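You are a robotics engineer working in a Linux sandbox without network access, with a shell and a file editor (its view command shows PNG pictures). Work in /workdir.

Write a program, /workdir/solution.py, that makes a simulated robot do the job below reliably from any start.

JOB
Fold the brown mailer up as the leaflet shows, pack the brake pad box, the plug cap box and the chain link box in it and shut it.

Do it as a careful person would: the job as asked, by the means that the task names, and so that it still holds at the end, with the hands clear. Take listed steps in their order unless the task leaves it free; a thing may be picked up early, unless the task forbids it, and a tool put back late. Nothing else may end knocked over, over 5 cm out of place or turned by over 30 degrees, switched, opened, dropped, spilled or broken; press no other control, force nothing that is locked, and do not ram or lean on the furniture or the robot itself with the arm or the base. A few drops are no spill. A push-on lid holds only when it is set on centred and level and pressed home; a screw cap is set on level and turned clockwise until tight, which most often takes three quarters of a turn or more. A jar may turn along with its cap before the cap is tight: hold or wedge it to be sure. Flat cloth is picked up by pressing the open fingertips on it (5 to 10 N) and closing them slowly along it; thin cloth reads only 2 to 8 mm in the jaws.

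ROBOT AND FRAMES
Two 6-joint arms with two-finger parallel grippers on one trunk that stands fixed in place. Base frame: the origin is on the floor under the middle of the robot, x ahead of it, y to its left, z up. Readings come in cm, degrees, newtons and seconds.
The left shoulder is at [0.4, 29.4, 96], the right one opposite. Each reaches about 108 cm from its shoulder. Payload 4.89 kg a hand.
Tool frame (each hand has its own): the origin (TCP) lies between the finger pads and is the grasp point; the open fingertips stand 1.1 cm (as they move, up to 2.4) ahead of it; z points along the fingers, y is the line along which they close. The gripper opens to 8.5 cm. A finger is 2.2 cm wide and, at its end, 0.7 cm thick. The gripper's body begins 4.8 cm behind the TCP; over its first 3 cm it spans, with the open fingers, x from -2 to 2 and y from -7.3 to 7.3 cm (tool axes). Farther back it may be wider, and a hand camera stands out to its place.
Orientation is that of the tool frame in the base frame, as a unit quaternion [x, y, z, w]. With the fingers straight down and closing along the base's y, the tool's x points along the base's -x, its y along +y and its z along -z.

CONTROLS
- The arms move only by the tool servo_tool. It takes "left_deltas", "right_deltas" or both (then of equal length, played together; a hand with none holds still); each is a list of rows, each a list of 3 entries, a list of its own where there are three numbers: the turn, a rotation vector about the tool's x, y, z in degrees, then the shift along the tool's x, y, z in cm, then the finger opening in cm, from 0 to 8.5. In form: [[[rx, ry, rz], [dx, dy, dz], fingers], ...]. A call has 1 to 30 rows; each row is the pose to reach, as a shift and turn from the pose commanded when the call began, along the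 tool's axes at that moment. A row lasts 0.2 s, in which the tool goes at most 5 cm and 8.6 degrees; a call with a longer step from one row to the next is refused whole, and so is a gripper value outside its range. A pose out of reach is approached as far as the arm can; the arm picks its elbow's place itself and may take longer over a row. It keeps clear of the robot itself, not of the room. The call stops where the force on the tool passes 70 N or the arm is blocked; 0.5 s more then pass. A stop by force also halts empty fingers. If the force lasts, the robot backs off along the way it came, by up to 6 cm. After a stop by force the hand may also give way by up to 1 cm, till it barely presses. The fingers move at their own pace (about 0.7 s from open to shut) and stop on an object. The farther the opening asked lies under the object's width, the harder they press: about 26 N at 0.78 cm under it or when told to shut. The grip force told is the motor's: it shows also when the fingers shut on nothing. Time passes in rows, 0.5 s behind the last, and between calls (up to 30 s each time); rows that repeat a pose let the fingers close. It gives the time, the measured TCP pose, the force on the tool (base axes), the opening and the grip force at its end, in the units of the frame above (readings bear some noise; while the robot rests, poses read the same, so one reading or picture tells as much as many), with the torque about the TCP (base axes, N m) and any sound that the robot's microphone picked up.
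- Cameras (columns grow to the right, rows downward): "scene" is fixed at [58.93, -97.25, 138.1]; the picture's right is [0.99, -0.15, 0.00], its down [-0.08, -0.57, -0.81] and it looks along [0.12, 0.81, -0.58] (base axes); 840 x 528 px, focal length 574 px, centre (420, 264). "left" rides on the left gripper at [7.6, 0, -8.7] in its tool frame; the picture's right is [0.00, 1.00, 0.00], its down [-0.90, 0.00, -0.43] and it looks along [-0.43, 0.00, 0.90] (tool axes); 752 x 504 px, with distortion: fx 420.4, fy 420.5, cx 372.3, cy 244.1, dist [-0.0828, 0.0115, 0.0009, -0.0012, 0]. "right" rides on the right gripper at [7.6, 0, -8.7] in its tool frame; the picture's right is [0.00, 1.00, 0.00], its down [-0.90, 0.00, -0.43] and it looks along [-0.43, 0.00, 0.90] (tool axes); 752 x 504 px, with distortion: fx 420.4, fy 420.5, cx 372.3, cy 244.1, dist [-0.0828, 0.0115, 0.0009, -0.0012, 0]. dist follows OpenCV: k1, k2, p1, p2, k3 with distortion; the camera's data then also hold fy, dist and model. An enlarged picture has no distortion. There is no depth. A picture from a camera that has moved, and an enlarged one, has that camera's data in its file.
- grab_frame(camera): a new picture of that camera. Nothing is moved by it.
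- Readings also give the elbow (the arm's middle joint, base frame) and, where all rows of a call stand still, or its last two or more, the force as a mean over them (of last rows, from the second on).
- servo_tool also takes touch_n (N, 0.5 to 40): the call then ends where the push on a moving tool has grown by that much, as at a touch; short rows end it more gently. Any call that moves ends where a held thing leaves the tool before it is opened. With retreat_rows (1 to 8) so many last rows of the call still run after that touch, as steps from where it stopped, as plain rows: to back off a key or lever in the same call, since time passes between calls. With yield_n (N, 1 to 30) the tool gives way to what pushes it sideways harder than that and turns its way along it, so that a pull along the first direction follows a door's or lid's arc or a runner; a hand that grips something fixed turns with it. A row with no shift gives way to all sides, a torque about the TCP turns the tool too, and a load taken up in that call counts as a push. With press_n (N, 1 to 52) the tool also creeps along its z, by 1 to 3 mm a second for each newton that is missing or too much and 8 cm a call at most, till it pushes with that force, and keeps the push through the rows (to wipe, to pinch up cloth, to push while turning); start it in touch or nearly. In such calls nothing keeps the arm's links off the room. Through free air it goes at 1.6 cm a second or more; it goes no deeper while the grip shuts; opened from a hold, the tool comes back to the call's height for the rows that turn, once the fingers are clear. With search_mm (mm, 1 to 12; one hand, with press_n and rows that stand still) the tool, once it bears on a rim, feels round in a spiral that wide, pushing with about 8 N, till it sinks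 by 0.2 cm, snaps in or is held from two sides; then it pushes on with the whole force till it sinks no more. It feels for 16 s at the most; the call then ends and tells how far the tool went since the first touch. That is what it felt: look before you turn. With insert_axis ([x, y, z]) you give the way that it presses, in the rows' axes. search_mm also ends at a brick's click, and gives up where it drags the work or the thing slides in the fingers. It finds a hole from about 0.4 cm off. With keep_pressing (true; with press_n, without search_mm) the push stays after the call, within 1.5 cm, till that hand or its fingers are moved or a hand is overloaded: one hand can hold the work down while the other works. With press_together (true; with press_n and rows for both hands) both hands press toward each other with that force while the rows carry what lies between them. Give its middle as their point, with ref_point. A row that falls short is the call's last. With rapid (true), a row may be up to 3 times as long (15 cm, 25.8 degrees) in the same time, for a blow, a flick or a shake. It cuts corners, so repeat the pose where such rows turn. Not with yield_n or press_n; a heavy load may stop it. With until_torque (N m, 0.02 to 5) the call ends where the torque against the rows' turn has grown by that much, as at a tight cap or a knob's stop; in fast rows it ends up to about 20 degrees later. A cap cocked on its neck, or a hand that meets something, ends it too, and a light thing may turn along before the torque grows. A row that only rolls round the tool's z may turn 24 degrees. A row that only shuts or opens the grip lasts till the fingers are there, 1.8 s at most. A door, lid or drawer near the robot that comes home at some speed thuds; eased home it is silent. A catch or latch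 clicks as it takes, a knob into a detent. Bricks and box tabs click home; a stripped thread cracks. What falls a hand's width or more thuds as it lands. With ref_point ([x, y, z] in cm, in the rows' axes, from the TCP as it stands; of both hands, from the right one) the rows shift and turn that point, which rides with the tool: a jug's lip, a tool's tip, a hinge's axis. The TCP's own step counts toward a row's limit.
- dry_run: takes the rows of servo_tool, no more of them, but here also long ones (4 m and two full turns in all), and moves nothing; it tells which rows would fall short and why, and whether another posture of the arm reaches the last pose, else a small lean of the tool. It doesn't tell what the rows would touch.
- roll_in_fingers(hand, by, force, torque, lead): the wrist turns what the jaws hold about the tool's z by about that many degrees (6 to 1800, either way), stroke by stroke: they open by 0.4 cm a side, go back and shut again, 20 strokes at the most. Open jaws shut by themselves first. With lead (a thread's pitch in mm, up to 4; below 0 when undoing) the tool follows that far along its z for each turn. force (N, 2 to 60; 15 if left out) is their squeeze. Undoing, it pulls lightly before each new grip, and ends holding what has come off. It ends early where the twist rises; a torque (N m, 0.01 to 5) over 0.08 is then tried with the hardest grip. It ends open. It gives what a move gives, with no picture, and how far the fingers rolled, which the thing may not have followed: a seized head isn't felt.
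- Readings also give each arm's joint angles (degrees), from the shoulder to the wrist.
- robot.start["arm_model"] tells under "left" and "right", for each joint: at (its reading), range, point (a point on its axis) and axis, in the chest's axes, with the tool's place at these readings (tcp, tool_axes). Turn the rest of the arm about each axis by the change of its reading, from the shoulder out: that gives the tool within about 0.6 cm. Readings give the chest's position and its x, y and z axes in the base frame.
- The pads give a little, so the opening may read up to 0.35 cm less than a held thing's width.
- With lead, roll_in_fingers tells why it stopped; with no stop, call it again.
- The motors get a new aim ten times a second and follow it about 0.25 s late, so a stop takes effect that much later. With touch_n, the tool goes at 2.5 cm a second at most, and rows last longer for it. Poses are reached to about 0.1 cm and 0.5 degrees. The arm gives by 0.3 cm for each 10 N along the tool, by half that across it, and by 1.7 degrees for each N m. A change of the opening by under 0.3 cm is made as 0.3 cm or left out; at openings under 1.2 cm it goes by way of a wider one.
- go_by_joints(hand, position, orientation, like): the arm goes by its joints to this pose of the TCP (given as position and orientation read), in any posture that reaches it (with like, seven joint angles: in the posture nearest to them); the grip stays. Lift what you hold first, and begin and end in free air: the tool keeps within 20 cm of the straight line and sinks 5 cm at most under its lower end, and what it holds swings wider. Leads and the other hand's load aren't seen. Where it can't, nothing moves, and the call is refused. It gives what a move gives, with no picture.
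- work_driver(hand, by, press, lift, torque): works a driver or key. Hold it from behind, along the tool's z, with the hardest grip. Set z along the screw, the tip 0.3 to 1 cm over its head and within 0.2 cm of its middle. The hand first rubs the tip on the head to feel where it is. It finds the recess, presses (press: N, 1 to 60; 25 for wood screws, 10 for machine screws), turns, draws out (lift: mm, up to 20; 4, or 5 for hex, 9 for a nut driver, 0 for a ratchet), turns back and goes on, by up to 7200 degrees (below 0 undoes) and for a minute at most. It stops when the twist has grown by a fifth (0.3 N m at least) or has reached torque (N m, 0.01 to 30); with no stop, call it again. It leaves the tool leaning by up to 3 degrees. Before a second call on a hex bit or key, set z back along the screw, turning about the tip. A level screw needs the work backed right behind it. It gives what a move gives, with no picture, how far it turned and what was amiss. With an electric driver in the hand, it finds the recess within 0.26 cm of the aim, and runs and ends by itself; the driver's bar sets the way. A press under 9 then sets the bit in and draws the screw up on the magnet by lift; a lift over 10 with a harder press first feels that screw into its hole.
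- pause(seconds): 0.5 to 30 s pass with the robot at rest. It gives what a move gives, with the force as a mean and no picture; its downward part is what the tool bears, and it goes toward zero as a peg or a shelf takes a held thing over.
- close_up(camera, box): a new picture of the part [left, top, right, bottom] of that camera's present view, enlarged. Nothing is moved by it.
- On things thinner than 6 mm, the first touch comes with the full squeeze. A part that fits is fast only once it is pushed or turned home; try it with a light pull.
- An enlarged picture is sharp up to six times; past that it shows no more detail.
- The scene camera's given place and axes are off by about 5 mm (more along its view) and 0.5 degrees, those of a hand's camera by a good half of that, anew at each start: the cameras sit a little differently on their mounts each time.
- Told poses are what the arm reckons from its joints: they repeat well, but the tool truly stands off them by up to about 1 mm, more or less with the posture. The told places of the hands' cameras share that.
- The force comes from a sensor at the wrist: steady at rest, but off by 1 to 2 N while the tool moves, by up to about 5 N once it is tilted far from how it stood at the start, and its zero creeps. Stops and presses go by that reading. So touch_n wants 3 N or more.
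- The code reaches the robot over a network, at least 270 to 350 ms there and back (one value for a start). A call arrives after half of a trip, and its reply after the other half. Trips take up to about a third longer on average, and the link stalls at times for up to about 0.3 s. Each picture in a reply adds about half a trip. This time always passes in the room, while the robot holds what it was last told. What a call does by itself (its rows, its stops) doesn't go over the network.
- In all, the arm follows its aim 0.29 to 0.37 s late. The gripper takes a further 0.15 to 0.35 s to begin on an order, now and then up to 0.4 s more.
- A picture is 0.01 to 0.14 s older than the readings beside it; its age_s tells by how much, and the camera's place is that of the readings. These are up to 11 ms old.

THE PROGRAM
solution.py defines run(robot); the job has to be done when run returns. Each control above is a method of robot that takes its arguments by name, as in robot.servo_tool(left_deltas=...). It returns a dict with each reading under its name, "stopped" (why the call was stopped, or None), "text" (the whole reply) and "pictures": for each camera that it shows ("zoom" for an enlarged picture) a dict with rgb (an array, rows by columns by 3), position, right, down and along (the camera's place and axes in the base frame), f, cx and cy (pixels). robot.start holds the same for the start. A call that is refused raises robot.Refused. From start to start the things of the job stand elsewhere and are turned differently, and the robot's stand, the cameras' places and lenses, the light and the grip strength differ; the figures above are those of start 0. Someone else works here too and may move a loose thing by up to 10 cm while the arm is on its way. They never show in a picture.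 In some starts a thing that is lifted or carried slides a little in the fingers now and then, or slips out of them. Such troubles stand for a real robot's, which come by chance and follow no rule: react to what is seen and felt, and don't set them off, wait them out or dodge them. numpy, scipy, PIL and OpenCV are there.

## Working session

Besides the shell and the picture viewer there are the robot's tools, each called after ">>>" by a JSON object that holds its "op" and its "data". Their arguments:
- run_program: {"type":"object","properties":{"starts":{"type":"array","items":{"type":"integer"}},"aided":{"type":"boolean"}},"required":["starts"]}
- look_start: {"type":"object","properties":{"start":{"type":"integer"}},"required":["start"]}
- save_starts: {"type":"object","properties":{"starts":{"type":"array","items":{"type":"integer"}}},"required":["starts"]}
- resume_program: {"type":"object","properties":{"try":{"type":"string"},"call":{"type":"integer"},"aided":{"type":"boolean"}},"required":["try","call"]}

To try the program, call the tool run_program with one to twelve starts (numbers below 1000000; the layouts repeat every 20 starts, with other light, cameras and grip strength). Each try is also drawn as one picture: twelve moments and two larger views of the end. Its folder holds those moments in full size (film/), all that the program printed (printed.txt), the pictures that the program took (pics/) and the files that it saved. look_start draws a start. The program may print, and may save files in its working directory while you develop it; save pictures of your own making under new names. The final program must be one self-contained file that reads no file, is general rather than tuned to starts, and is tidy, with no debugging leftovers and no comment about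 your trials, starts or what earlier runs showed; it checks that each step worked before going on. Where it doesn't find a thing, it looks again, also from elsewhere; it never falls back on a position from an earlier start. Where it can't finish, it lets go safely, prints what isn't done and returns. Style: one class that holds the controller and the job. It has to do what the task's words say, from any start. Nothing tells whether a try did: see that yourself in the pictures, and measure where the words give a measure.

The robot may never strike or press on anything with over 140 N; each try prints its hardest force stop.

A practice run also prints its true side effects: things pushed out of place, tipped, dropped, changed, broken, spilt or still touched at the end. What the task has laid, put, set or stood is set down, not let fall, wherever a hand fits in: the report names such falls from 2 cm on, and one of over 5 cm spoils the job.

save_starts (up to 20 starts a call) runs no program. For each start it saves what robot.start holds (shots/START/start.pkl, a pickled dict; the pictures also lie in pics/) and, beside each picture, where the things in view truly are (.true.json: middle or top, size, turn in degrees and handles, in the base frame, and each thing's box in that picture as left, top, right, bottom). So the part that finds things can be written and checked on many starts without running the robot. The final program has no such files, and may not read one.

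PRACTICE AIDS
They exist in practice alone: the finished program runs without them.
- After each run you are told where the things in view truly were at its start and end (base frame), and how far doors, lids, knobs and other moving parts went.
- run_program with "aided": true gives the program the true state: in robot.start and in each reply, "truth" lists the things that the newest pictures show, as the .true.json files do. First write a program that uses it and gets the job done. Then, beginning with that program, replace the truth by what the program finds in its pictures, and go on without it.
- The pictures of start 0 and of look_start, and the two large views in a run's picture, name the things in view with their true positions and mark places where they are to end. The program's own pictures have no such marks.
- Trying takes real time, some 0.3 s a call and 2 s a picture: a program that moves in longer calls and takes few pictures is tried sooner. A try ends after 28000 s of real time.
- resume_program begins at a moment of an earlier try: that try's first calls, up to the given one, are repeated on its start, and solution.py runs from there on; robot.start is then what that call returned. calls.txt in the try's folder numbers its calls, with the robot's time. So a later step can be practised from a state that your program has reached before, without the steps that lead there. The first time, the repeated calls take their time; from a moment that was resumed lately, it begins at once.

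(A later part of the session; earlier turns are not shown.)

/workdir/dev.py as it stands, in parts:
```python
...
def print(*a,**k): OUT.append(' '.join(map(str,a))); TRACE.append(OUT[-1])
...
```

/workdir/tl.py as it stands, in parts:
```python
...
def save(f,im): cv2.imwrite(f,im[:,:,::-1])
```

>>> {"op": "run_program", "data": {"starts": [200,201,202,203,204,205,206,207,208,209,210,211], "aided": false}}

```text
start 200: the program ran to its end; ended at 647 s after 215 calls; force stops 0; side effects: none; picture: runs/044_start200/film.png
truly, at the start (base frame, cm): brown mailer middle [69.5, -22.0, 74.1], turned -84.0 degrees; brake pad box middle [76.5, 21.7, 74.8], turned -166.0 degrees; brown mailer inside top [69.9, -22.0, 74.3], turned -84.0 degrees; plug cap box middle [84.8, -41.6, 74.8], turned 152.0 degrees; chain link box middle [70.9, -52.4, 74.8], turned 132.0 degrees; brown mailer right front ear middle [62.1, -34.4, 74.1], turned to -0.0 degrees (shut 90.0, open 0.0); brown mailer right inner wall middle [71.7, -41.6, 74.1], turned to 0.0 degrees (shut 90.0, open 0.0); brown mailer right wall top middle [71.3, -38.1, 74.1], turned to 0.0 degrees (shut 90.0, open 0.0); brown mailer right outer wall middle [70.9, -34.5, 74.1], turned to -0.0 degrees (shut 90.0, open 0.0); brown mailer left inner wall middle [67.4, -2.4, 74.1], turned to 0.0 degrees (shut 90.0, open 0.0); brown mailer front wall middle [60.7, -23.0, 74.1], turned to 0.0 degrees (shut 90.0, open 0.0); brown mailer left wall top middle [67.8, -5.9, 74.1], turned to 0.0 degrees (shut 90.0, open 0.0); brown mailer left front ear middle [59.6, -11.5, 74.1], turned to -0.0 degrees (shut 90.0, open 0.0); brown mailer right back ear middle [79.5, -32.5, 74.1], turned to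 0.0 degrees (shut 90.0, open 0.0); brown mailer left outer wall middle [68.2, -9.5, 74.1], turned to -0.0 degrees (shut 90.0, open 0.0); brown mailer back wall middle [78.4, -21.0, 74.1], turned to -0.0 degrees (shut 90.0, open 0.0)
truly, at the end (base frame, cm): brown mailer middle [66.4, -0.1, 74.1], turned -89.0 degrees; brake pad box middle [66.2, 2.0, 75.1], turned -180.0 degrees; brown mailer inside top [66.8, -0.1, 74.3], turned -89.0 degrees; plug cap box middle [66.5, -3.1, 75.1], turned -180.0 degrees; chain link box middle [66.3, 1.9, 76.8], turned -180.0 degrees; brown mailer right wall top middle [66.5, -9.1, 80.7], turned to 81.6 degrees (shut 90.0, open 0.0); brown mailer left wall top middle [66.3, 8.9, 80.7], turned to 79.8 degrees (shut 90.0, open 0.0); brown mailer right outer wall middle [66.5, -9.5, 77.4], turned to 89.6 degrees (shut 90.0, open 0.0); brown mailer left outer wall middle [66.3, 9.2, 77.4], turned to 89.7 degrees (shut 90.0, open 0.0); brown mailer right inner wall middle [66.5, -8.8, 77.6], turned to 97.7 degrees (shut 90.0, open 0.0)
truly, parts that move: brown mailer right front ear turns from 90 (shut) to 0 (open) degrees: -0 at the start, -67.2 to 166.9 on the way, 89.5 at the end; brown mailer right inner wall turns from 90 (shut) to 0 (open) degrees: 0 at the start, 0 to 108.1 on the way, 97.7 at the end; brown mailer right wall top turns from 90 (shut) to 0 (open) degrees: 0 at the start, 0 to 99.2 on the way, 81.6 at the end; brown mailer right outer wall turns from 90 (shut) to 0 (open) degrees: -0 at the start, -0 to 90.2 on the way, 89.6 at the end; brown mailer left inner wall turns from 90 (shut) to 0 (open) degrees: 0 at the start, 0 to 110.4 on the way, 99.5 at the end; brown mailer front wall turns from 90 (shut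) to 0 (open) degrees: 0 at the start, -0.4 to 158.2 on the way, 89.2 at the end; brown mailer left wall top turns from 90 (shut) to 0 (open) degrees: 0 at the start, -0.5 to 89.1 on the way, 79.8 at the end; brown mailer left front ear turns from 90 (shut) to 0 (open) degrees: -0 at the start, -67.2 to 166.1 on the way, 89.5 at the end
The mailer is folded, packed and shut.

start 201: the program ran to its end; ended at 637 s after 213 calls; force stops 0; side effects: none; picture: runs/044_start201/film.png
truly, at the start (base frame, cm): brown mailer middle [71.9, 2.9, 74.1], turned -75.0 degrees; brake pad box middle [75.5, 36.8, 74.8], turned 22.0 degrees; brown mailer inside top [72.3, 3.0, 74.3], turned -75.0 degrees; plug cap box middle [90.6, -15.3, 74.8], turned 104.0 degrees; chain link box middle [66.3, -41.6, 74.8], turned 131.0 degrees; brown mailer right inner wall middle [76.9, -16.2, 74.1], turned to 0.0 degrees (shut 90.0, open 0.0); brown mailer right front ear middle [66.3, -10.5, 74.1], turned to -0.0 degrees (shut 90.0, open 0.0); brown mailer right wall top middle [76.0, -12.8, 74.1], turned to 0.0 degrees (shut 90.0, open 0.0); brown mailer right outer wall middle [75.1, -9.3, 74.1], turned to -0.0 degrees (shut 90.0, open 0.0); brown mailer left inner wall middle [66.8, 21.9, 74.1], turned to 0.0 degrees (shut 90.0, open 0.0); brown mailer left wall top middle [67.7, 18.5, 74.1], turned to 0.0 degrees (shut 90.0, open 0.0); brown mailer left outer wall middle [68.6, 15.0, 74.1], turned to -0.0 degrees (shut 90.0, open 0.0); brown mailer left back ear middle [77.4, 16.2, 74.1], turned to 0.0 degrees (shut 90.0, open 0.0); brown mailer right back ear middle [83.3, -6.0, 74.1], turned to 0.0 degrees (shut 90.0, open 0.0); brown mailer front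 wall middle [63.3, 0.6, 74.1], turned to 0.0 degrees (shut 90.0, open 0.0); brown mailer left lid wing middle [86.2, 17.6, 74.1], turned to 0.0 degrees (shut 90.0, open 0.0)
truly, at the end (base frame, cm): brown mailer middle [65.8, -0.1, 74.1], turned -89.0 degrees; brake pad box middle [66.0, 2.1, 75.1], turned 0.0 degrees; brown mailer inside top [66.2, -0.1, 74.3], turned -89.0 degrees; plug cap box middle [66.0, -3.1, 75.1], turned 0.0 degrees; chain link box middle [66.3, 2.0, 76.8], turned 180.0 degrees; brown mailer right wall top middle [65.9, -9.1, 80.7], turned to 82.4 degrees (shut 90.0, open 0.0); brown mailer left wall top middle [65.7, 8.9, 80.7], turned to 79.9 degrees (shut 90.0, open 0.0); brown mailer right outer wall middle [65.9, -9.4, 77.4], turned to 89.6 degrees (shut 90.0, open 0.0); brown mailer left outer wall middle [65.7, 9.3, 77.4], turned to 89.7 degrees (shut 90.0, open 0.0); brown mailer left inner wall middle [65.7, 8.6, 77.6], turned to 99.4 degrees (shut 90.0, open 0.0); brown mailer right inner wall middle [65.9, -8.7, 77.5], turned to 96.9 degrees (shut 90.0, open 0.0)
truly, parts that move: brown mailer right inner wall turns from 90 (shut) to 0 (open) degrees: 0 at the start, 0 to 100 on the way, 96.9 at the end; brown mailer right front ear turns from 90 (shut) to 0 (open) degrees: -0 at the start, -58.7 to 169.8 on the way, 89.5 at the end; brown mailer right wall top turns from 90 (shut) to 0 (open) degrees: 0 at the start, 0 to 99.4 on the way, 82.4 at the end; brown mailer right outer wall turns from 90 (shut) to 0 (open) degrees: -0 at the start, -0 to 90.3 on the way, 89.6 at the end; brown mailer left inner wall turns from 90 (shut) to 0 (open) degrees: 0 at the start, 0 to 100.7 on the way, 99.4 at the end; brown mailer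 left wall top turns from 90 (shut) to 0 (open) degrees: 0 at the start, -0.6 to 90.2 on the way, 79.9 at the end; brown mailer left outer wall turns from 90 (shut) to 0 (open) degrees: -0 at the start, -0 to 90.4 on the way, 89.7 at the end; brown mailer left back ear turns from 90 (shut) to 0 (open) degrees: 0 at the start, -33.6 to 172 on the way, 89.5 at the end
The mailer is folded, packed and shut.

start 202: the program ran to its end; ended at 660 s after 226 calls; force stops 0; side effects: none; picture: runs/044_start202/film.png
truly, at the start (base frame, cm): brown mailer middle [72.8, -5.0, 74.1], turned -79.0 degrees; brake pad box middle [84.8, 25.2, 74.8], turned -146.0 degrees; brown mailer inside top [73.2, -4.9, 74.3], turned -79.0 degrees; plug cap box middle [67.4, -26.5, 74.8], turned 16.0 degrees; chain link box middle [78.5, -34.9, 74.8], turned 121.0 degrees; brown mailer left inner wall middle [69.2, 14.4, 74.1], turned to 0.0 degrees (shut 90.0, open 0.0); brown mailer left wall top middle [69.9, 10.9, 74.1], turned to 0.0 degrees (shut 90.0, open 0.0); brown mailer left outer wall middle [70.5, 7.4, 74.1], turned to -0.0 degrees (shut 90.0, open 0.0); brown mailer left front ear middle [62.1, 4.7, 74.1], turned to -0.0 degrees (shut 90.0, open 0.0); brown mailer left back ear middle [79.3, 7.9, 74.1], turned to 0.0 degrees (shut 90.0, open 0.0); brown mailer left lid wing middle [88.3, 8.7, 74.1], turned to 0.0 degrees (shut 90.0, open 0.0); brown mailer front wall middle [64.1, -6.6, 74.1], turned to 0.0 degrees (shut 90.0, open 0.0); brown mailer back wall middle [81.6, -3.3, 74.1], turned to -0.0 degrees (shut 90.0, open 0.0); brown mailer right front ear middle [66.3, -17.9, 74.1], turned to -0.0 degrees (shut 90.0, open 0.0); brown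 mailer right inner wall middle [76.4, -24.3, 74.1], turned to 0.0 degrees (shut 90.0, open 0.0); brown mailer right wall top middle [75.8, -20.9, 74.1], turned to 0.0 degrees (shut 90.0, open 0.0)
truly, at the end (base frame, cm): brown mailer middle [71.0, 0.0, 74.1], turned -89.0 degrees; brake pad box middle [71.0, 2.5, 75.1], turned -178.0 degrees; brown mailer inside top [71.4, 0.0, 74.3], turned -89.0 degrees; plug cap box middle [71.0, -3.2, 75.1], turned 0.0 degrees; chain link box middle [71.1, 2.0, 76.8], turned 180.0 degrees; brown mailer right wall top middle [71.1, -9.0, 80.7], turned to 81.1 degrees (shut 90.0, open 0.0); brown mailer left wall top middle [70.9, 9.0, 80.7], turned to 80.3 degrees (shut 90.0, open 0.0)
truly, parts that move: brown mailer left inner wall turns from 90 (shut) to 0 (open) degrees: 0 at the start, 0 to 110.3 on the way, 98.9 at the end; brown mailer left wall top turns from 90 (shut) to 0 (open) degrees: 0 at the start, -0.5 to 89.8 on the way, 80.3 at the end; brown mailer left outer wall turns from 90 (shut) to 0 (open) degrees: -0 at the start, -0 to 90.4 on the way, 89.7 at the end; brown mailer left front ear turns from 90 (shut) to 0 (open) degrees: -0 at the start, -65 to 167.7 on the way, 89.5 at the end; brown mailer left back ear turns from 90 (shut) to 0 (open) degrees: 0 at the start, -32.5 to 172 on the way, 89.5 at the end; brown mailer left lid wing turns from 90 (shut) to 0 (open) degrees: 0 at the start, 0 to 172 on the way, 103.2 at the end; brown mailer front wall turns from 90 (shut) to 0 (open) degrees: 0 at the start, -0.3 to 157.5 on the way, 89.2 at the end; brown mailer back wall turns from 90 (shut) to 0 (open) degrees: -0 at the start, -0.5 to 150.7 on the way, 91.2 at the end
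The mailer is folded, packed and shut.

start 203: the program ran to its end; ended at 663 s after 234 calls; force stops 0; side effects: none; picture: runs/044_start203/film.png
truly, at the start (base frame, cm): brown mailer middle [74.2, -2.4, 74.1], turned -96.0 degrees; brake pad box middle [87.7, 17.4, 74.8], turned 177.0 degrees; brown mailer inside top [74.6, -2.4, 74.3], turned -96.0 degrees; plug cap box middle [69.0, -43.1, 74.8], turned 94.0 degrees; chain link box middle [88.5, -26.1, 74.8], turned 97.0 degrees; brown mailer left front ear middle [66.7, 10.0, 74.1], turned to -0.0 degrees (shut 90.0, open 0.0); brown mailer front wall middle [65.4, -1.4, 74.1], turned to 0.0 degrees (shut 90.0, open 0.0); brown mailer right inner wall middle [72.1, -22.0, 74.1], turned to 0.0 degrees (shut 90.0, open 0.0); brown mailer left wall top middle [75.9, 13.7, 74.1], turned to 0.0 degrees (shut 90.0, open 0.0); brown mailer left outer wall middle [75.5, 10.1, 74.1], turned to -0.0 degrees (shut 90.0, open 0.0); brown mailer right wall top middle [72.5, -18.5, 74.1], turned to 0.0 degrees (shut 90.0, open 0.0); brown mailer left inner wall middle [76.3, 17.2, 74.1], turned to 0.0 degrees (shut 90.0, open 0.0); brown mailer right front ear middle [64.3, -12.9, 74.1], turned to -0.0 degrees (shut 90.0, open 0.0); brown mailer right outer wall middle [72.9, -14.9, 74.1], turned to -0.0 degrees (shut 90.0, open 0.0); brown mailer right back ear middle [81.7, -14.8, 74.1], turned to 0.0 degrees (shut 90.0, open 0.0); brown mailer left back ear middle [84.1, 8.1, 74.1], turned to 0.0 degrees (shut 90.0, open 0.0)
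truly, at the end (base frame, cm): brown mailer middle [66.0, 0.1, 74.1], turned -89.0 degrees; brake pad box middle [65.5, 2.1, 75.1], turned -179.0 degrees; brown mailer inside top [66.4, 0.1, 74.3], turned -89.0 degrees; plug cap box middle [66.2, -3.0, 75.1], turned -180.0 degrees; chain link box middle [66.0, 2.1, 76.8], turned 1.0 degrees; brown mailer left wall top middle [65.9, 9.1, 80.7], turned to 80.3 degrees (shut 90.0, open 0.0); brown mailer right wall top middle [66.1, -9.0, 80.7], turned to 80.9 degrees (shut 90.0, open 0.0); brown mailer left outer wall middle [65.9, 9.4, 77.4], turned to 89.7 degrees (shut 90.0, open 0.0); brown mailer right outer wall middle [66.2, -9.3, 77.4], turned to 89.6 degrees (shut 90.0, open 0.0); brown mailer left inner wall middle [65.9, 8.7, 77.6], turned to 99.0 degrees (shut 90.0, open 0.0)
truly, parts that move: brown mailer left front ear turns from 90 (shut) to 0 (open) degrees: -0 at the start, -61.3 to 165.4 on the way, 89.5 at the end; brown mailer front wall turns from 90 (shut) to 0 (open) degrees: 0 at the start, 0 to 156.5 on the way, 89.2 at the end; brown mailer right inner wall turns from 90 (shut) to 0 (open) degrees: 0 at the start, 0 to 109.1 on the way, 98.3 at the end; brown mailer left wall top turns from 90 (shut) to 0 (open) degrees: 0 at the start, -0.5 to 88.1 on the way, 80.3 at the end; brown mailer left outer wall turns from 90 (shut) to 0 (open) degrees: -0 at the start, -0 to 90.4 on the way, 89.7 at the end; brown mailer right wall top turns from 90 (shut) to 0 (open) degrees: 0 at the start, 0 to 99.2 on the way, 80.9 at the end; brown mailer left inner wall turns from 90 (shut) to 0 (open) degrees: 0 at the start, 0 to 109.5 on the way, 99 at the end; brown mailer right front ear turns from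 90 (shut) to 0 (open) degrees: -0 at the start, -61.3 to 166.7 on the way, 89.5 at the end
The mailer is folded, packed and shut.

start 204: the program ran to its end; ended at 656 s after 218 calls; force stops 0; side effects: none; picture: runs/044_start204/film.png
truly, at the start (base frame, cm): brown mailer middle [80.2, -3.6, 74.1], turned 9.0 degrees; brake pad box middle [78.7, 40.6, 74.8], turned -93.0 degrees; brown mailer inside top [80.2, -3.2, 74.3], turned 9.0 degrees; plug cap box middle [77.3, -34.6, 74.8], turned -133.0 degrees; chain link box middle [65.3, -19.5, 74.8], turned 131.0 degrees; brown mailer tuck flap middle [76.1, 22.1, 74.1], turned to -0.0 degrees (shut 90.0, open 0.0); brown mailer lid middle [77.4, 13.9, 74.1], turned to -0.0 degrees (shut 90.0, open 0.0); brown mailer left lid wing middle [67.0, 12.2, 74.1], turned to 0.0 degrees (shut 90.0, open 0.0); brown mailer left front ear middle [70.3, -14.0, 74.1], turned to -0.0 degrees (shut 90.0, open 0.0); brown mailer right lid wing middle [87.9, 15.6, 74.1], turned to 0.0 degrees (shut 90.0, open 0.0); brown mailer left inner wall middle [60.8, -6.7, 74.1], turned to 0.0 degrees (shut 90.0, open 0.0); brown mailer back wall middle [78.8, 5.3, 74.1], turned to -0.0 degrees (shut 90.0, open 0.0); brown mailer left wall top middle [64.3, -6.1, 74.1], turned to -0.0 degrees (shut 90.0, open 0.0); brown mailer left back ear middle [67.5, 3.3, 74.1], turned to 0.0 degrees (shut 90.0, open 0.0); brown mailer front wall middle [81.7, -12.3, 74.1], turned to 0.0 degrees (shut 90.0, open 0.0); brown mailer left outer wall middle [67.8, -5.5, 74.1], turned to -0.0 degrees (shut 90.0, open 0.0)
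truly, at the end (base frame, cm): brown mailer middle [66.0, -0.1, 74.1], turned -89.0 degrees; brake pad box middle [66.4, 2.4, 75.1], turned 180.0 degrees; brown mailer inside top [66.4, -0.1, 74.3], turned -89.0 degrees; plug cap box middle [66.2, -3.3, 75.1], turned 180.0 degrees; chain link box middle [66.1, 1.9, 76.8], turned 180.0 degrees; brown mailer right wall top middle [66.1, -9.1, 80.7], turned to 81.3 degrees (shut 90.0, open 0.0); brown mailer left wall top middle [65.9, 8.9, 80.7], turned to 80.9 degrees (shut 90.0, open 0.0); brown mailer right outer wall middle [66.1, -9.4, 77.4], turned to 89.6 degrees (shut 90.0, open 0.0); brown mailer left outer wall middle [65.9, 9.3, 77.4], turned to 89.6 degrees (shut 90.0, open 0.0); brown mailer right inner wall middle [66.1, -8.7, 77.6], turned to 98.0 degrees (shut 90.0, open 0.0)
truly, parts that move: brown mailer tuck flap turns from 90 (shut) to 0 (open) degrees: -0 at the start, -0 to 112.7 on the way, 90.4 at the end; brown mailer lid turns from 90 (shut) to 0 (open) degrees: -0 at the start, -1.1 to 89.3 on the way, 89.3 at the end; brown mailer left lid wing turns from 90 (shut) to 0 (open) degrees: 0 at the start, 0 to 172 on the way, 103.2 at the end; brown mailer left front ear turns from 90 (shut) to 0 (open) degrees: -0 at the start, -64.5 to 169.1 on the way, 89.5 at the end; brown mailer right lid wing turns from 90 (shut) to 0 (open) degrees: 0 at the start, 0 to 172 on the way, 96.4 at the end; brown mailer left inner wall turns from 90 (shut) to 0 (open) degrees: 0 at the start, 0 to 110.9 on the way, 98.4 at the end; brown mailer back wall turns from 90 (shut) to 0 (open) degrees: -0 at the start, -0.7 to 151.7 on the way, 91.2 at the end; brown mailer left wall top turns from 90 (shut)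 to 0 (open) degrees: -0 at the start, -0.5 to 96 on the way, 80.9 at the end
The mailer is folded, packed and shut.

start 205: the program ran to its end; ended at 680 s after 234 calls; force stops 0; side effects: none; picture: runs/044_start205/film.png
truly, at the start (base frame, cm): brown mailer middle [75.9, -15.3, 74.1], turned -102.0 degrees; brake pad box middle [67.9, 19.8, 74.8], turned 34.0 degrees; brown mailer inside top [76.3, -15.4, 74.3], turned -102.0 degrees; plug cap box middle [62.0, -38.7, 74.8], turned -77.0 degrees; chain link box middle [83.0, -47.7, 74.8], turned 168.0 degrees; brown mailer right front ear middle [65.0, -24.8, 74.1], turned to -0.0 degrees (shut 90.0, open 0.0); brown mailer right inner wall middle [71.9, -34.6, 74.1], turned to 0.0 degrees (shut 90.0, open 0.0); brown mailer left front ear middle [69.6, -2.3, 74.1], turned to -0.0 degrees (shut 90.0, open 0.0); brown mailer right wall top middle [72.6, -31.2, 74.1], turned to 0.0 degrees (shut 90.0, open 0.0); brown mailer right outer wall middle [73.3, -27.7, 74.1], turned to -0.0 degrees (shut 90.0, open 0.0); brown mailer left inner wall middle [79.8, 4.0, 74.1], turned to 0.0 degrees (shut 90.0, open 0.0); brown mailer left wall top middle [79.1, 0.5, 74.1], turned to 0.0 degrees (shut 90.0, open 0.0); brown mailer left outer wall middle [78.4, -3.0, 74.1], turned to -0.0 degrees (shut 90.0, open 0.0); brown mailer front wall middle [67.2, -13.5, 74.1], turned to 0.0 degrees (shut 90.0, open 0.0); brown mailer right back ear middle [82.1, -28.3, 74.1], turned to 0.0 degrees (shut 90.0, open 0.0)
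truly, at the end (base frame, cm): brown mailer middle [65.3, -0.1, 74.1], turned -90.0 degrees; brake pad box middle [65.8, 2.5, 75.1], turned -1.0 degrees; brown mailer inside top [65.7, -0.1, 74.3], turned -90.0 degrees; plug cap box middle [65.8, -3.2, 75.1], turned 0.0 degrees; chain link box middle [65.8, 1.8, 76.8], turned -180.0 degrees; brown mailer right wall top middle [65.3, -9.1, 80.7], turned to 82.2 degrees (shut 90.0, open 0.0); brown mailer left wall top middle [65.2, 8.9, 80.7], turned to 80.3 degrees (shut 90.0, open 0.0); brown mailer right outer wall middle [65.3, -9.4, 77.4], turned to 89.6 degrees (shut 90.0, open 0.0); brown mailer left outer wall middle [65.2, 9.3, 77.4], turned to 89.7 degrees (shut 90.0, open 0.0); brown mailer right inner wall middle [65.3, -8.7, 77.5], turned to 97.1 degrees (shut 90.0, open 0.0); brown mailer left inner wall middle [65.2, 8.6, 77.6], turned to 98.9 degrees (shut 90.0, open 0.0); brown mailer right lid wing middle [65.4, -8.0, 78.2], turned to 96.4 degrees (shut 90.0, open 0.0)
truly, parts that move: brown mailer right front ear turns from 90 (shut) to 0 (open) degrees: -0 at the start, -63.9 to 169.2 on the way, 89.5 at the end; brown mailer right inner wall turns from 90 (shut) to 0 (open) degrees: 0 at the start, 0 to 107.6 on the way, 97.1 at the end; brown mailer left front ear turns from 90 (shut) to 0 (open) degrees: -0 at the start, -63.9 to 165.8 on the way, 89.5 at the end; brown mailer right wall top turns from 90 (shut) to 0 (open) degrees: 0 at the start, 0 to 99 on the way, 82.2 at the end; brown mailer right outer wall turns from 90 (shut) to 0 (open) degrees: -0 at the start, -0 to 90.2 on the way, 89.6 at the end; brown mailer left inner wall turns from 90 (shut) to 0 (open) degrees: 0 at the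 start, 0 to 111.1 on the way, 98.9 at the end; brown mailer left wall top turns from 90 (shut) to 0 (open) degrees: 0 at the start, -0.6 to 90.2 on the way, 80.3 at the end; brown mailer left outer wall turns from 90 (shut) to 0 (open) degrees: -0 at the start, -0 to 90.3 on the way, 89.7 at the end
The mailer is folded, packed and shut.

start 206: the program ran to its end; ended at 682 s after 229 calls; force stops 0; side effects: none; picture: runs/044_start206/film.png
truly, at the start (base frame, cm): brown mailer middle [78.3, -1.8, 74.1], turned -51.0 degrees; brake pad box middle [76.2, 30.8, 74.8], turned -10.0 degrees; brown mailer inside top [78.6, -1.5, 74.3], turned -51.0 degrees; plug cap box middle [72.0, -24.6, 74.8], turned 1.0 degrees; chain link box middle [87.7, -30.7, 74.8], turned -102.0 degrees; brown mailer left inner wall middle [66.0, 13.6, 74.1], turned to -0.0 degrees (shut 90.0, open 0.0); brown mailer left wall top middle [68.2, 10.9, 74.1], turned to -0.0 degrees (shut 90.0, open 0.0); brown mailer left outer wall middle [70.4, 8.1, 74.1], turned to -0.0 degrees (shut 90.0, open 0.0); brown mailer left back ear middle [78.0, 12.7, 74.1], turned to 0.0 degrees (shut 90.0, open 0.0); brown mailer right front ear middle [78.6, -16.2, 74.1], turned to -0.0 degrees (shut 90.0, open 0.0); brown mailer left front ear middle [64.3, 1.7, 74.1], turned to -0.0 degrees (shut 90.0, open 0.0); brown mailer left lid wing middle [85.5, 17.5, 74.1], turned to 0.0 degrees (shut 90.0, open 0.0); brown mailer right inner wall middle [90.6, -17.2, 74.1], turned to 0.0 degrees (shut 90.0, open 0.0); brown mailer right wall top middle [88.4, -14.4, 74.1], turned to 0.0 degrees (shut 90.0, open 0.0); brown mailer right outer wall middle [86.1, -11.6, 74.1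], turned to -0.0 degrees (shut 90.0, open 0.0); brown mailer front wall middle [71.3, -7.3, 74.1], turned to 0.0 degrees (shut 90.0, open 0.0)
truly, at the end (base frame, cm): brown mailer middle [70.9, -0.1, 74.1], turned -89.0 degrees; brake pad box middle [71.2, 2.3, 75.1], turned 1.0 degrees; brown mailer inside top [71.3, -0.1, 74.3], turned -89.0 degrees; plug cap box middle [71.3, -3.3, 75.1], turned 1.0 degrees; chain link box middle [72.0, 1.8, 76.8], turned -179.0 degrees; brown mailer left wall top middle [70.8, 8.9, 80.7], turned to 81.7 degrees (shut 90.0, open 0.0); brown mailer right wall top middle [71.1, -9.1, 80.7], turned to 81.7 degrees (shut 90.0, open 0.0)
truly, parts that move: brown mailer left inner wall turns from 90 (shut) to 0 (open) degrees: -0 at the start, -0 to 109.8 on the way, 97.6 at the end; brown mailer left wall top turns from 90 (shut) to 0 (open) degrees: -0 at the start, -0.5 to 97.3 on the way, 81.7 at the end; brown mailer left outer wall turns from 90 (shut) to 0 (open) degrees: -0 at the start, -0 to 90.4 on the way, 89.6 at the end; brown mailer left back ear turns from 90 (shut) to 0 (open) degrees: 0 at the start, -33.4 to 172 on the way, 89.5 at the end; brown mailer right front ear turns from 90 (shut) to 0 (open) degrees: -0 at the start, -61.6 to 167.4 on the way, 89.5 at the end; brown mailer left front ear turns from 90 (shut) to 0 (open) degrees: -0 at the start, -61.6 to 169.5 on the way, 89.5 at the end; brown mailer left lid wing turns from 90 (shut) to 0 (open) degrees: 0 at the start, 0 to 172 on the way, 103.2 at the end; brown mailer right inner wall turns from 90 (shut) to 0 (open) degrees: 0 at the start, 0 to 110.4 on the way, 97.6 at the end
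The mailer is folded, packed and shut.

start 207: the program ran to its end; ended at 650 s after 224 calls; force stops 0; side effects: none; picture: runs/044_start207/film.png
truly, at the start (base frame, cm): brown mailer middle [76.2, -3.5, 74.1], turned -55.0 degrees; brake pad box middle [93.7, 36.3, 74.8], turned 123.0 degrees; brown mailer inside top [76.5, -3.3, 74.3], turned -55.0 degrees; plug cap box middle [72.7, -27.9, 74.8], turned 140.0 degrees; chain link box middle [101.1, -21.9, 74.8], turned -175.0 degrees; brown mailer left inner wall middle [64.8, 12.6, 74.1], turned to 0.0 degrees (shut 90.0, open 0.0); brown mailer left wall top middle [66.9, 9.7, 74.1], turned to 0.0 degrees (shut 90.0, open 0.0); brown mailer front wall middle [68.9, -8.6, 74.1], turned to 0.0 degrees (shut 90.0, open 0.0); brown mailer right front ear middle [75.6, -18.0, 74.1], turned to -0.0 degrees (shut 90.0, open 0.0); brown mailer left front ear middle [62.4, 0.9, 74.1], turned to -0.0 degrees (shut 90.0, open 0.0); brown mailer left outer wall middle [68.9, 6.8, 74.1], turned to -0.0 degrees (shut 90.0, open 0.0); brown mailer left back ear middle [76.7, 10.9, 74.1], turned to 0.0 degrees (shut 90.0, open 0.0); brown mailer right outer wall middle [83.4, -13.8, 74.1], turned to -0.0 degrees (shut 90.0, open 0.0)
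truly, at the end (base frame, cm): brown mailer middle [70.5, -0.1, 74.1], turned -90.0 degrees; brake pad box middle [70.5, 2.2, 75.1], turned 180.0 degrees; brown mailer inside top [70.9, -0.1, 74.3], turned -90.0 degrees; plug cap box middle [71.0, -3.3, 75.1], turned -180.0 degrees; chain link box middle [70.9, 1.6, 76.8], turned -180.0 degrees; brown mailer right wall top middle [70.5, -9.2, 80.7], turned to 81.3 degrees (shut 90.0, open 0.0); brown mailer left wall top middle [70.4, 8.9, 80.7], turned to 80.6 degrees (shut 90.0, open 0.0)
truly, parts that move: brown mailer left inner wall turns from 90 (shut) to 0 (open) degrees: 0 at the start, 0 to 110.3 on the way, 98.7 at the end; brown mailer left wall top turns from 90 (shut) to 0 (open) degrees: 0 at the start, -0.5 to 89.9 on the way, 80.6 at the end; brown mailer front wall turns from 90 (shut) to 0 (open) degrees: 0 at the start, -0.1 to 156 on the way, 89.2 at the end; brown mailer right front ear turns from 90 (shut) to 0 (open) degrees: -0 at the start, -60.1 to 170 on the way, 89.5 at the end; brown mailer left front ear turns from 90 (shut) to 0 (open) degrees: -0 at the start, -60.1 to 166 on the way, 89.5 at the end; brown mailer left outer wall turns from 90 (shut) to 0 (open) degrees: -0 at the start, -0 to 90.3 on the way, 89.6 at the end; brown mailer left back ear turns from 90 (shut) to 0 (open) degrees: 0 at the start, -32.1 to 172 on the way, 89.5 at the end; brown mailer right outer wall turns from 90 (shut) to 0 (open) degrees: -0 at the start, -0 to 90.2 on the way, 89.6 at the end
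The mailer is folded, packed and shut.

start 208: the program ran to its end; ended at 663 s after 229 calls; force stops 0; side effects: none; picture: runs/044_start208/film.png
truly, at the start (base frame, cm): brown mailer middle [78.9, -4.2, 74.1], turned -49.0 degrees; brake pad box middle [75.5, 31.3, 74.8], turned 15.0 degrees; brown mailer inside top [79.2, -3.9, 74.3], turned -49.0 degrees; plug cap box middle [81.9, -29.2, 74.8], turned 93.0 degrees; chain link box middle [91.9, -34.6, 74.8], turned 154.0 degrees; brown mailer left inner wall middle [66.0, 10.7, 74.1], turned to -0.0 degrees (shut 90.0, open 0.0); brown mailer left wall top middle [68.3, 8.1, 74.1], turned to -0.0 degrees (shut 90.0, open 0.0); brown mailer left outer wall middle [70.6, 5.3, 74.1], turned to -0.0 degrees (shut 90.0, open 0.0); brown mailer left front ear middle [64.7, -1.2, 74.1], turned to -0.0 degrees (shut 90.0, open 0.0); brown mailer left back ear middle [78.0, 10.2, 74.1], turned to 0.0 degrees (shut 90.0, open 0.0); brown mailer right front ear middle [79.7, -18.6, 74.1], turned to -0.0 degrees (shut 90.0, open 0.0); brown mailer left lid wing middle [85.3, 15.4, 74.1], turned to 0.0 degrees (shut 90.0, open 0.0); brown mailer front wall middle [72.1, -10.0, 74.1], turned to 0.0 degrees (shut 90.0, open 0.0); brown mailer right inner wall middle [91.7, -19.1, 74.1], turned to 0.0 degrees (shut 90.0, open 0.0); brown mailer right wall top middle [89.4, -16.5, 74.1], turned to 0.0 degrees (shut 90.0, open 0.0); brown mailer right outer wall middle [87.1, -13.7, 74.1], turned to -0.0 degrees (shut 90.0, open 0.0)
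truly, at the end (base frame, cm): brown mailer middle [70.3, -0.2, 74.1], turned -90.0 degrees; brake pad box middle [71.3, 1.9, 75.1], turned 0.0 degrees; brown mailer inside top [70.7, -0.2, 74.3], turned -90.0 degrees; plug cap box middle [70.8, -3.3, 75.1], turned 0.0 degrees; chain link box middle [70.7, 1.9, 76.8], turned -179.0 degrees; brown mailer right wall top middle [70.4, -9.2, 80.7], turned to 81.5 degrees (shut 90.0, open 0.0); brown mailer left wall top middle [70.2, 8.9, 80.7], turned to 78.9 degrees (shut 90.0, open 0.0)
truly, parts that move: brown mailer left inner wall turns from 90 (shut) to 0 (open) degrees: -0 at the start, -0 to 111.3 on the way, 100.3 at the end; brown mailer left wall top turns from 90 (shut) to 0 (open) degrees: -0 at the start, -0.7 to 80.3 on the way, 78.9 at the end; brown mailer left outer wall turns from 90 (shut) to 0 (open) degrees: -0 at the start, -0 to 90.7 on the way, 89.7 at the end; brown mailer left front ear turns from 90 (shut) to 0 (open) degrees: -0 at the start, -68.1 to 163 on the way, 89.5 at the end; brown mailer left back ear turns from 90 (shut) to 0 (open) degrees: 0 at the start, -28.4 to 172 on the way, 89.5 at the end; brown mailer right front ear turns from 90 (shut) to 0 (open) degrees: -0 at the start, -68.1 to 165.6 on the way, 89.5 at the end; brown mailer left lid wing turns from 90 (shut) to 0 (open) degrees: 0 at the start, 0 to 172 on the way, 103.2 at the end; brown mailer front wall turns from 90 (shut) to 0 (open) degrees: 0 at the start, -0.2 to 158.5 on the way, 89.2 at the end
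The mailer is folded, packed and shut.

start 209: the program ran to its end; ended at 722 s after 244 calls; force stops 0; side effects: none; picture: runs/044_start209/film.png
truly, at the start (base frame, cm): brown mailer middle [72.3, -11.0, 74.1], turned -89.0 degrees; brake pad box middle [83.0, 23.7, 74.8], turned 144.0 degrees; brown mailer inside top [72.7, -11.0, 74.3], turned -89.0 degrees; plug cap box middle [99.0, -36.6, 74.8], turned 36.0 degrees; chain link box middle [69.8, -45.1, 74.8], turned 106.0 degrees; brown mailer right front ear middle [63.7, -22.6, 74.1], turned to -0.0 degrees (shut 90.0, open 0.0); brown mailer left front ear middle [63.5, 0.4, 74.1], turned to -0.0 degrees (shut 90.0, open 0.0); brown mailer right inner wall middle [72.5, -30.7, 74.1], turned to 0.0 degrees (shut 90.0, open 0.0); brown mailer left inner wall middle [72.2, 8.7, 74.1], turned to 0.0 degrees (shut 90.0, open 0.0); brown mailer right wall top middle [72.5, -27.2, 74.1], turned to 0.0 degrees (shut 90.0, open 0.0); brown mailer left wall top middle [72.2, 5.2, 74.1], turned to 0.0 degrees (shut 90.0, open 0.0); brown mailer right outer wall middle [72.5, -23.6, 74.1], turned to -0.0 degrees (shut 90.0, open 0.0); brown mailer left outer wall middle [72.2, 1.6, 74.1], turned to -0.0 degrees (shut 90.0, open 0.0); brown mailer front wall middle [63.5, -11.1, 74.1], turned to -0.0 degrees (shut 90.0, open 0.0); brown mailer left back ear middle [81.0, 0.6, 74.1], turned to 0.0 degrees (shut 90.0, open 0.0); brown mailer right back ear middle [81.2, -22.4, 74.1], turned to 0.0 degrees (shut 90.0, open 0.0)
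truly, at the end (base frame, cm): brown mailer middle [71.0, 0.0, 74.1], turned -90.0 degrees; brake pad box middle [71.0, 2.5, 75.1], turned -179.0 degrees; brown mailer inside top [71.4, 0.0, 74.3], turned -90.0 degrees; plug cap box middle [70.9, -3.3, 75.1], turned -1.0 degrees; chain link box middle [71.0, 1.9, 76.8], turned 180.0 degrees; brown mailer right wall top middle [71.0, -9.0, 80.7], turned to 81.4 degrees (shut 90.0, open 0.0); brown mailer left wall top middle [71.1, 9.0, 80.7], turned to 81.7 degrees (shut 90.0, open 0.0)
truly, parts that move: brown mailer right front ear turns from 90 (shut) to 0 (open) degrees: -0 at the start, -61.7 to 170 on the way, 89.5 at the end; brown mailer left front ear turns from 90 (shut) to 0 (open) degrees: -0 at the start, -61.7 to 166.6 on the way, 89.5 at the end; brown mailer right inner wall turns from 90 (shut) to 0 (open) degrees: 0 at the start, 0 to 108.5 on the way, 97.9 at the end; brown mailer left inner wall turns from 90 (shut) to 0 (open) degrees: 0 at the start, 0 to 110.5 on the way, 97.6 at the end; brown mailer right wall top turns from 90 (shut) to 0 (open) degrees: 0 at the start, 0 to 99.2 on the way, 81.4 at the end; brown mailer left wall top turns from 90 (shut) to 0 (open) degrees: 0 at the start, -0.5 to 93.7 on the way, 81.7 at the end; brown mailer right outer wall turns from 90 (shut) to 0 (open) degrees: -0 at the start, -0 to 90.2 on the way, 89.6 at the end; brown mailer left outer wall turns from 90 (shut) to 0 (open) degrees: -0 at the start, -0 to 90.4 on the way, 89.6 at the end
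The mailer is folded, packed and shut.

start 210: the program ran to its end; ended at 657 s after 227 calls; force stops 0; side effects: none; picture: runs/044_start210/film.png
truly, at the start (base frame, cm): brown mailer middle [73.4, -7.2, 74.1], turned -109.0 degrees; brake pad box middle [85.8, 28.5, 74.8], turned 21.0 degrees; brown mailer inside top [73.8, -7.3, 74.3], turned -109.0 degrees; plug cap box middle [77.4, -32.8, 74.8], turned -32.0 degrees; chain link box middle [86.6, -28.6, 74.8], turned 156.0 degrees; brown mailer right inner wall middle [67.1, -25.9, 74.1], turned to 0.0 degrees (shut 90.0, open 0.0); brown mailer left front ear middle [68.7, 6.5, 74.1], turned to -0.0 degrees (shut 90.0, open 0.0); brown mailer right wall top middle [68.2, -22.5, 74.1], turned to 0.0 degrees (shut 90.0, open 0.0); brown mailer right front ear middle [61.4, -15.3, 74.1], turned to -0.0 degrees (shut 90.0, open 0.0); brown mailer right outer wall middle [69.4, -19.1, 74.1], turned to -0.0 degrees (shut 90.0, open 0.0); brown mailer left inner wall middle [79.6, 11.5, 74.1], turned to 0.0 degrees (shut 90.0, open 0.0); brown mailer left wall top middle [78.5, 8.2, 74.1], turned to 0.0 degrees (shut 90.0, open 0.0); brown mailer front wall middle [65.0, -4.3, 74.1], turned to 0.0 degrees (shut 90.0, open 0.0); brown mailer left outer wall middle [77.4, 4.8, 74.1], turned to -0.0 degrees (shut 90.0, open 0.0); brown mailer right back ear middle [78.0, -20.9, 74.1], turned to 0.0 degrees (shut 90.0, open 0.0); brown mailer left back ear middle [85.3, 1.0, 74.1], turned to 0.0 degrees (shut 90.0, open 0.0)
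truly, at the end (base frame, cm): brown mailer middle [65.7, -0.1, 74.1], turned -89.0 degrees; brake pad box middle [66.3, 2.4, 75.1], turned 0.0 degrees; brown mailer inside top [66.1, -0.1, 74.3], turned -89.0 degrees; plug cap box middle [66.1, -3.2, 75.1], turned 1.0 degrees; chain link box middle [66.1, 1.9, 76.8], turned -180.0 degrees; brown mailer right wall top middle [65.9, -9.1, 80.7], turned to 81.4 degrees (shut 90.0, open 0.0); brown mailer left wall top middle [65.6, 8.9, 80.7], turned to 79.9 degrees (shut 90.0, open 0.0); brown mailer right outer wall middle [65.9, -9.5, 77.4], turned to 89.6 degrees (shut 90.0, open 0.0); brown mailer left outer wall middle [65.6, 9.2, 77.4], turned to 89.7 degrees (shut 90.0, open 0.0); brown mailer right inner wall middle [65.9, -8.7, 77.6], turned to 97.9 degrees (shut 90.0, open 0.0); brown mailer left inner wall middle [65.6, 8.5, 77.6], turned to 99.3 degrees (shut 90.0, open 0.0)
truly, parts that move: brown mailer right inner wall turns from 90 (shut) to 0 (open) degrees: 0 at the start, 0 to 108.3 on the way, 97.9 at the end; brown mailer left front ear turns from 90 (shut) to 0 (open) degrees: -0 at the start, -65.9 to 166.9 on the way, 89.5 at the end; brown mailer right wall top turns from 90 (shut) to 0 (open) degrees: 0 at the start, 0 to 99.2 on the way, 81.4 at the end; brown mailer right front ear turns from 90 (shut) to 0 (open) degrees: -0 at the start, -65.9 to 166.3 on the way, 89.5 at the end; brown mailer right outer wall turns from 90 (shut) to 0 (open) degrees: -0 at the start, -0 to 90.3 on the way, 89.6 at the end; brown mailer left inner wall turns from 90 (shut) to 0 (open) degrees: 0 at the start, 0 to 110 on the way, 99.3 at the end; brown mailer left wall top turns from 90 (shut) to 0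 (open) degrees: 0 at the start, -0.5 to 86.1 on the way, 79.9 at the end; brown mailer front wall turns from 90 (shut) to 0 (open) degrees: 0 at the start, 0 to 157.7 on the way, 89.2 at the end
The mailer is folded, packed and shut.

start 211: the program ran to its end; ended at 690 s after 228 calls; force stops 0; side effects: none; picture: runs/044_start211/film.png
truly, at the start (base frame, cm): brown mailer middle [80.5, 16.2, 74.1], turned -172.0 degrees; brake pad box middle [80.5, 36.4, 74.8], turned 16.0 degrees; brown mailer inside top [80.6, 15.8, 74.3], turned -172.0 degrees; plug cap box middle [64.8, -14.4, 74.8], turned -91.0 degrees; chain link box middle [90.1, -25.4, 74.8], turned -92.0 degrees; brown mailer right front ear middle [67.9, 23.4, 74.1], turned to -0.0 degrees (shut 90.0, open 0.0); brown mailer front wall middle [79.3, 25.0, 74.1], turned to 0.0 degrees (shut 90.0, open 0.0); brown mailer right wall top middle [64.5, 14.1, 74.1], turned to 0.0 degrees (shut 90.0, open 0.0); brown mailer right inner wall middle [61.0, 13.6, 74.1], turned to 0.0 degrees (shut 90.0, open 0.0); brown mailer right outer wall middle [68.0, 14.5, 74.1], turned to -0.0 degrees (shut 90.0, open 0.0); brown mailer left front ear middle [90.7, 26.4, 74.1], turned to -0.0 degrees (shut 90.0, open 0.0); brown mailer right back ear middle [70.3, 6.0, 74.1], turned to 0.0 degrees (shut 90.0, open 0.0); brown mailer right lid wing middle [72.3, -2.7, 74.1], turned to 0.0 degrees (shut 90.0, open 0.0)
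truly, at the end (base frame, cm): brown mailer middle [65.9, -0.1, 74.1], turned -89.0 degrees; brake pad box middle [66.3, 2.4, 75.1], turned 0.0 degrees; brown mailer inside top [66.3, -0.1, 74.3], turned -89.0 degrees; plug cap box middle [65.7, -3.3, 75.1], turned 180.0 degrees; chain link box middle [65.9, 1.8, 76.8], turned -180.0 degrees; brown mailer right wall top middle [66.0, -9.2, 80.7], turned to 81.6 degrees (shut 90.0, open 0.0); brown mailer left wall top middle [65.8, 8.9, 80.7], turned to 79.6 degrees (shut 90.0, open 0.0); brown mailer right outer wall middle [66.0, -9.5, 77.4], turned to 89.6 degrees (shut 90.0, open 0.0); brown mailer left outer wall middle [65.8, 9.2, 77.4], turned to 89.7 degrees (shut 90.0, open 0.0); brown mailer right inner wall middle [66.0, -8.8, 77.6], turned to 97.7 degrees (shut 90.0, open 0.0); brown mailer left inner wall middle [65.8, 8.5, 77.6], turned to 99.7 degrees (shut 90.0, open 0.0)
truly, parts that move: brown mailer right front ear turns from 90 (shut) to 0 (open) degrees: -0 at the start, -56.6 to 169.1 on the way, 89.5 at the end; brown mailer front wall turns from 90 (shut) to 0 (open) degrees: 0 at the start, 0 to 154.8 on the way, 89.2 at the end; brown mailer right wall top turns from 90 (shut) to 0 (open) degrees: 0 at the start, 0 to 99.2 on the way, 81.6 at the end; brown mailer right inner wall turns from 90 (shut) to 0 (open) degrees: 0 at the start, 0 to 108.9 on the way, 97.7 at the end; brown mailer right outer wall turns from 90 (shut) to 0 (open) degrees: -0 at the start, -0 to 90.3 on the way, 89.6 at the end; brown mailer left front ear turns from 90 (shut) to 0 (open) degrees: -0 at the start, -56.6 to 167 on the way, 89.5 at the end; brown mailer right back ear turns from 90 (shut) to 0 (open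) degrees: 0 at the start, -31.4 to 170.5 on the way, 89.5 at the end; brown mailer right lid wing turns from 90 (shut) to 0 (open) degrees: 0 at the start, 0 to 172 on the way, 97.6 at the end
The mailer is folded, packed and shut.
```

```bash
cd /workdir && ls runs/044_start200 runs/044_start200/film && python3 -c "
from PIL import Image
im=Image.open('runs/044_start200/film.png'); print(im.size)
" && for s in 200 201 202 203 204 205 206 207 208 209 210 211; do echo == $s; cat runs/044_start$s/printed.txt; grep -n -i -E "left the tool|thud|stopped|crack" runs/044_start$s/calls.txt | cut -c1-160 | head -20; done
```

```text
runs/044_start200:
calls.txt
film
film.png
pics
printed.txt
solution.py

runs/044_start200/film:
00_0s.png
01_29s.png
02_57s.png
03_89s.png
04_119s.png
05_154s.png
06_218s.png
07_276s.png
08_353s.png
09_435s.png
10_541s.png
11_647s.png
(1280, 1000)
== 200
The mailer is folded, packed and shut.
== 201
The mailer is folded, packed and shut.
== 202
The mailer is folded, packed and shut.
== 203
The mailer is folded, packed and shut.
== 204
The mailer is folded, packed and shut.
== 205
The mailer is folded, packed and shut.
== 206
The mailer is folded, packed and shut.
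== 207
The mailer is folded, packed and shut.
== 208
The mailer is folded, packed and shut.
== 209
The mailer is folded, packed and shut.
== 210
The mailer is folded, packed and shut.
== 211
The mailer is folded, packed and shut.
```

View /workdir/runs/044_start209/film.png

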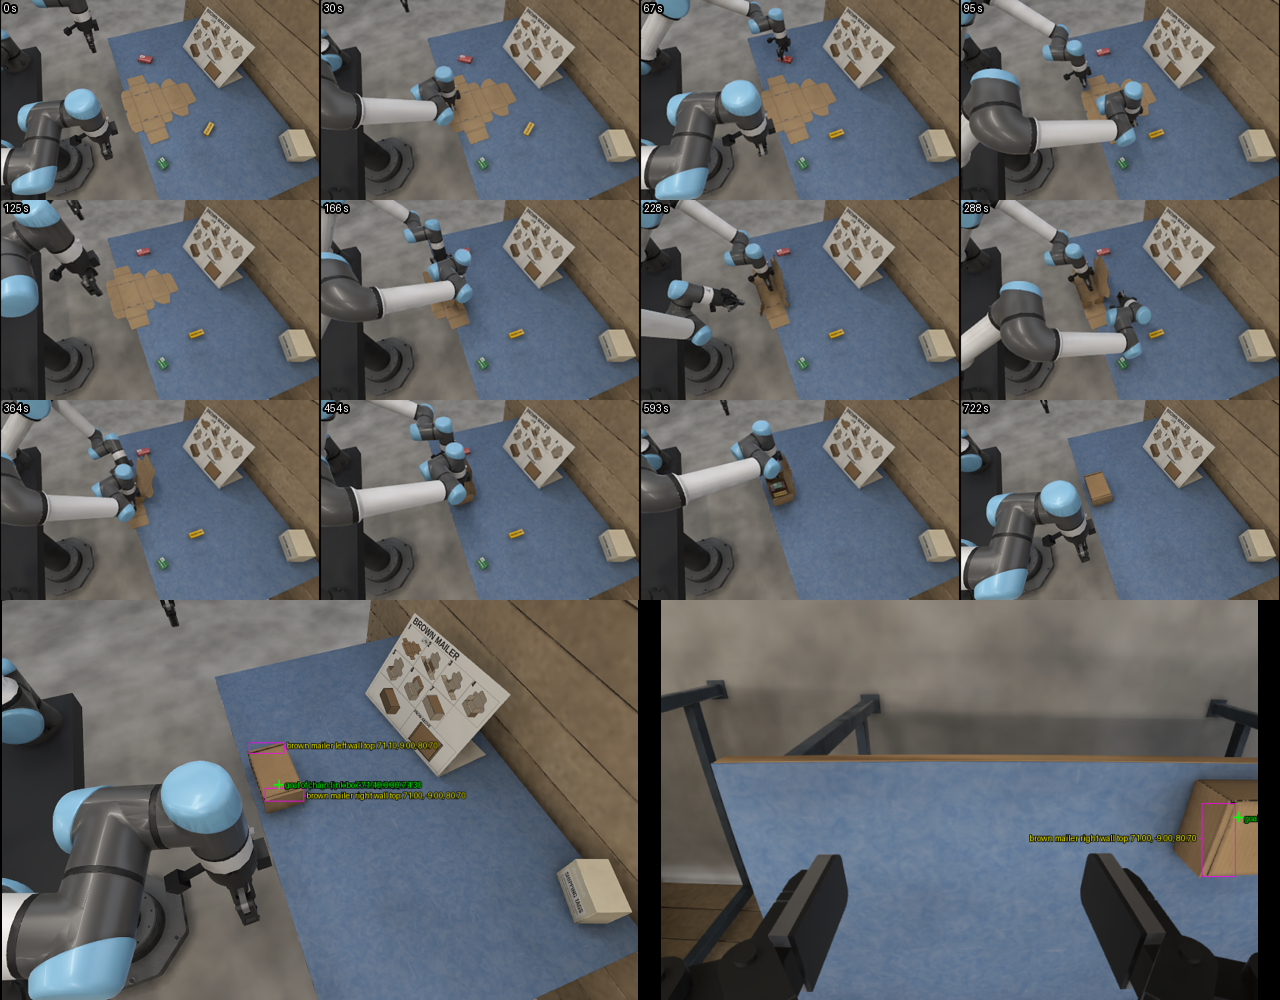

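```bash
cd /workdir && ls runs/044_start209/pics | head -8; ls runs/044_start209/pics | wc -l; python3 - <<'E'
from PIL import Image, ImageDraw
import glob
tiles=[]
for s in range(200,212):
    f=sorted(glob.glob(f'runs/044_start{s}/pics/*.png'))[-1]
    im=Image.open(f).convert('RGB'); print(s,f,im.size)
    w,h=im.size
    im=im.crop((w//2-190,h//2-150,w//2+190,h//2+150))
    ImageDraw.Draw(im).text((4,4),str(s),fill='yellow')
    tiles.append(im)
S=Image.new('RGB',(380*4,300*3))
for i,t in enumerate(tiles): S.paste(t,(380*(i%4),300*(i//4)))
S.save('ends044.png')
im=Image.open('runs/044_start209/film/00_0s.png'); print(im.size)
w,h=im.size
im.crop((int(w*.55),0,int(w*.82),int(h*.47))).resize((1000,1090),Image.LANCZOS).save('leaf209.png')
E
ls *.png | head -80
```

```text
000_left.json
000_left.png
000_right.json
000_right.png
000_scene.json
000_scene.png
002_left.json
002_left.png
76
200 runs/044_start200/pics/258_right.png (752, 504)
201 runs/044_start201/pics/256_right.png (752, 504)
202 runs/044_start202/pics/270_right.png (752, 504)
203 runs/044_start203/pics/278_right.png (752, 504)
204 runs/044_start204/pics/261_right.png (752, 504)
205 runs/044_start205/pics/280_right.png (752, 504)
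206 runs/044_start206/pics/274_right.png (752, 504)
207 runs/044_start207/pics/267_right.png (752, 504)
208 runs/044_start208/pics/272_right.png (752, 504)
209 runs/044_start209/pics/289_right.png (752, 504)
210 runs/044_start210/pics/271_right.png (752, 504)
211 runs/044_start211/pics/274_right.png (752, 504)
(640, 400)
ends044.png
leaf209.png
```

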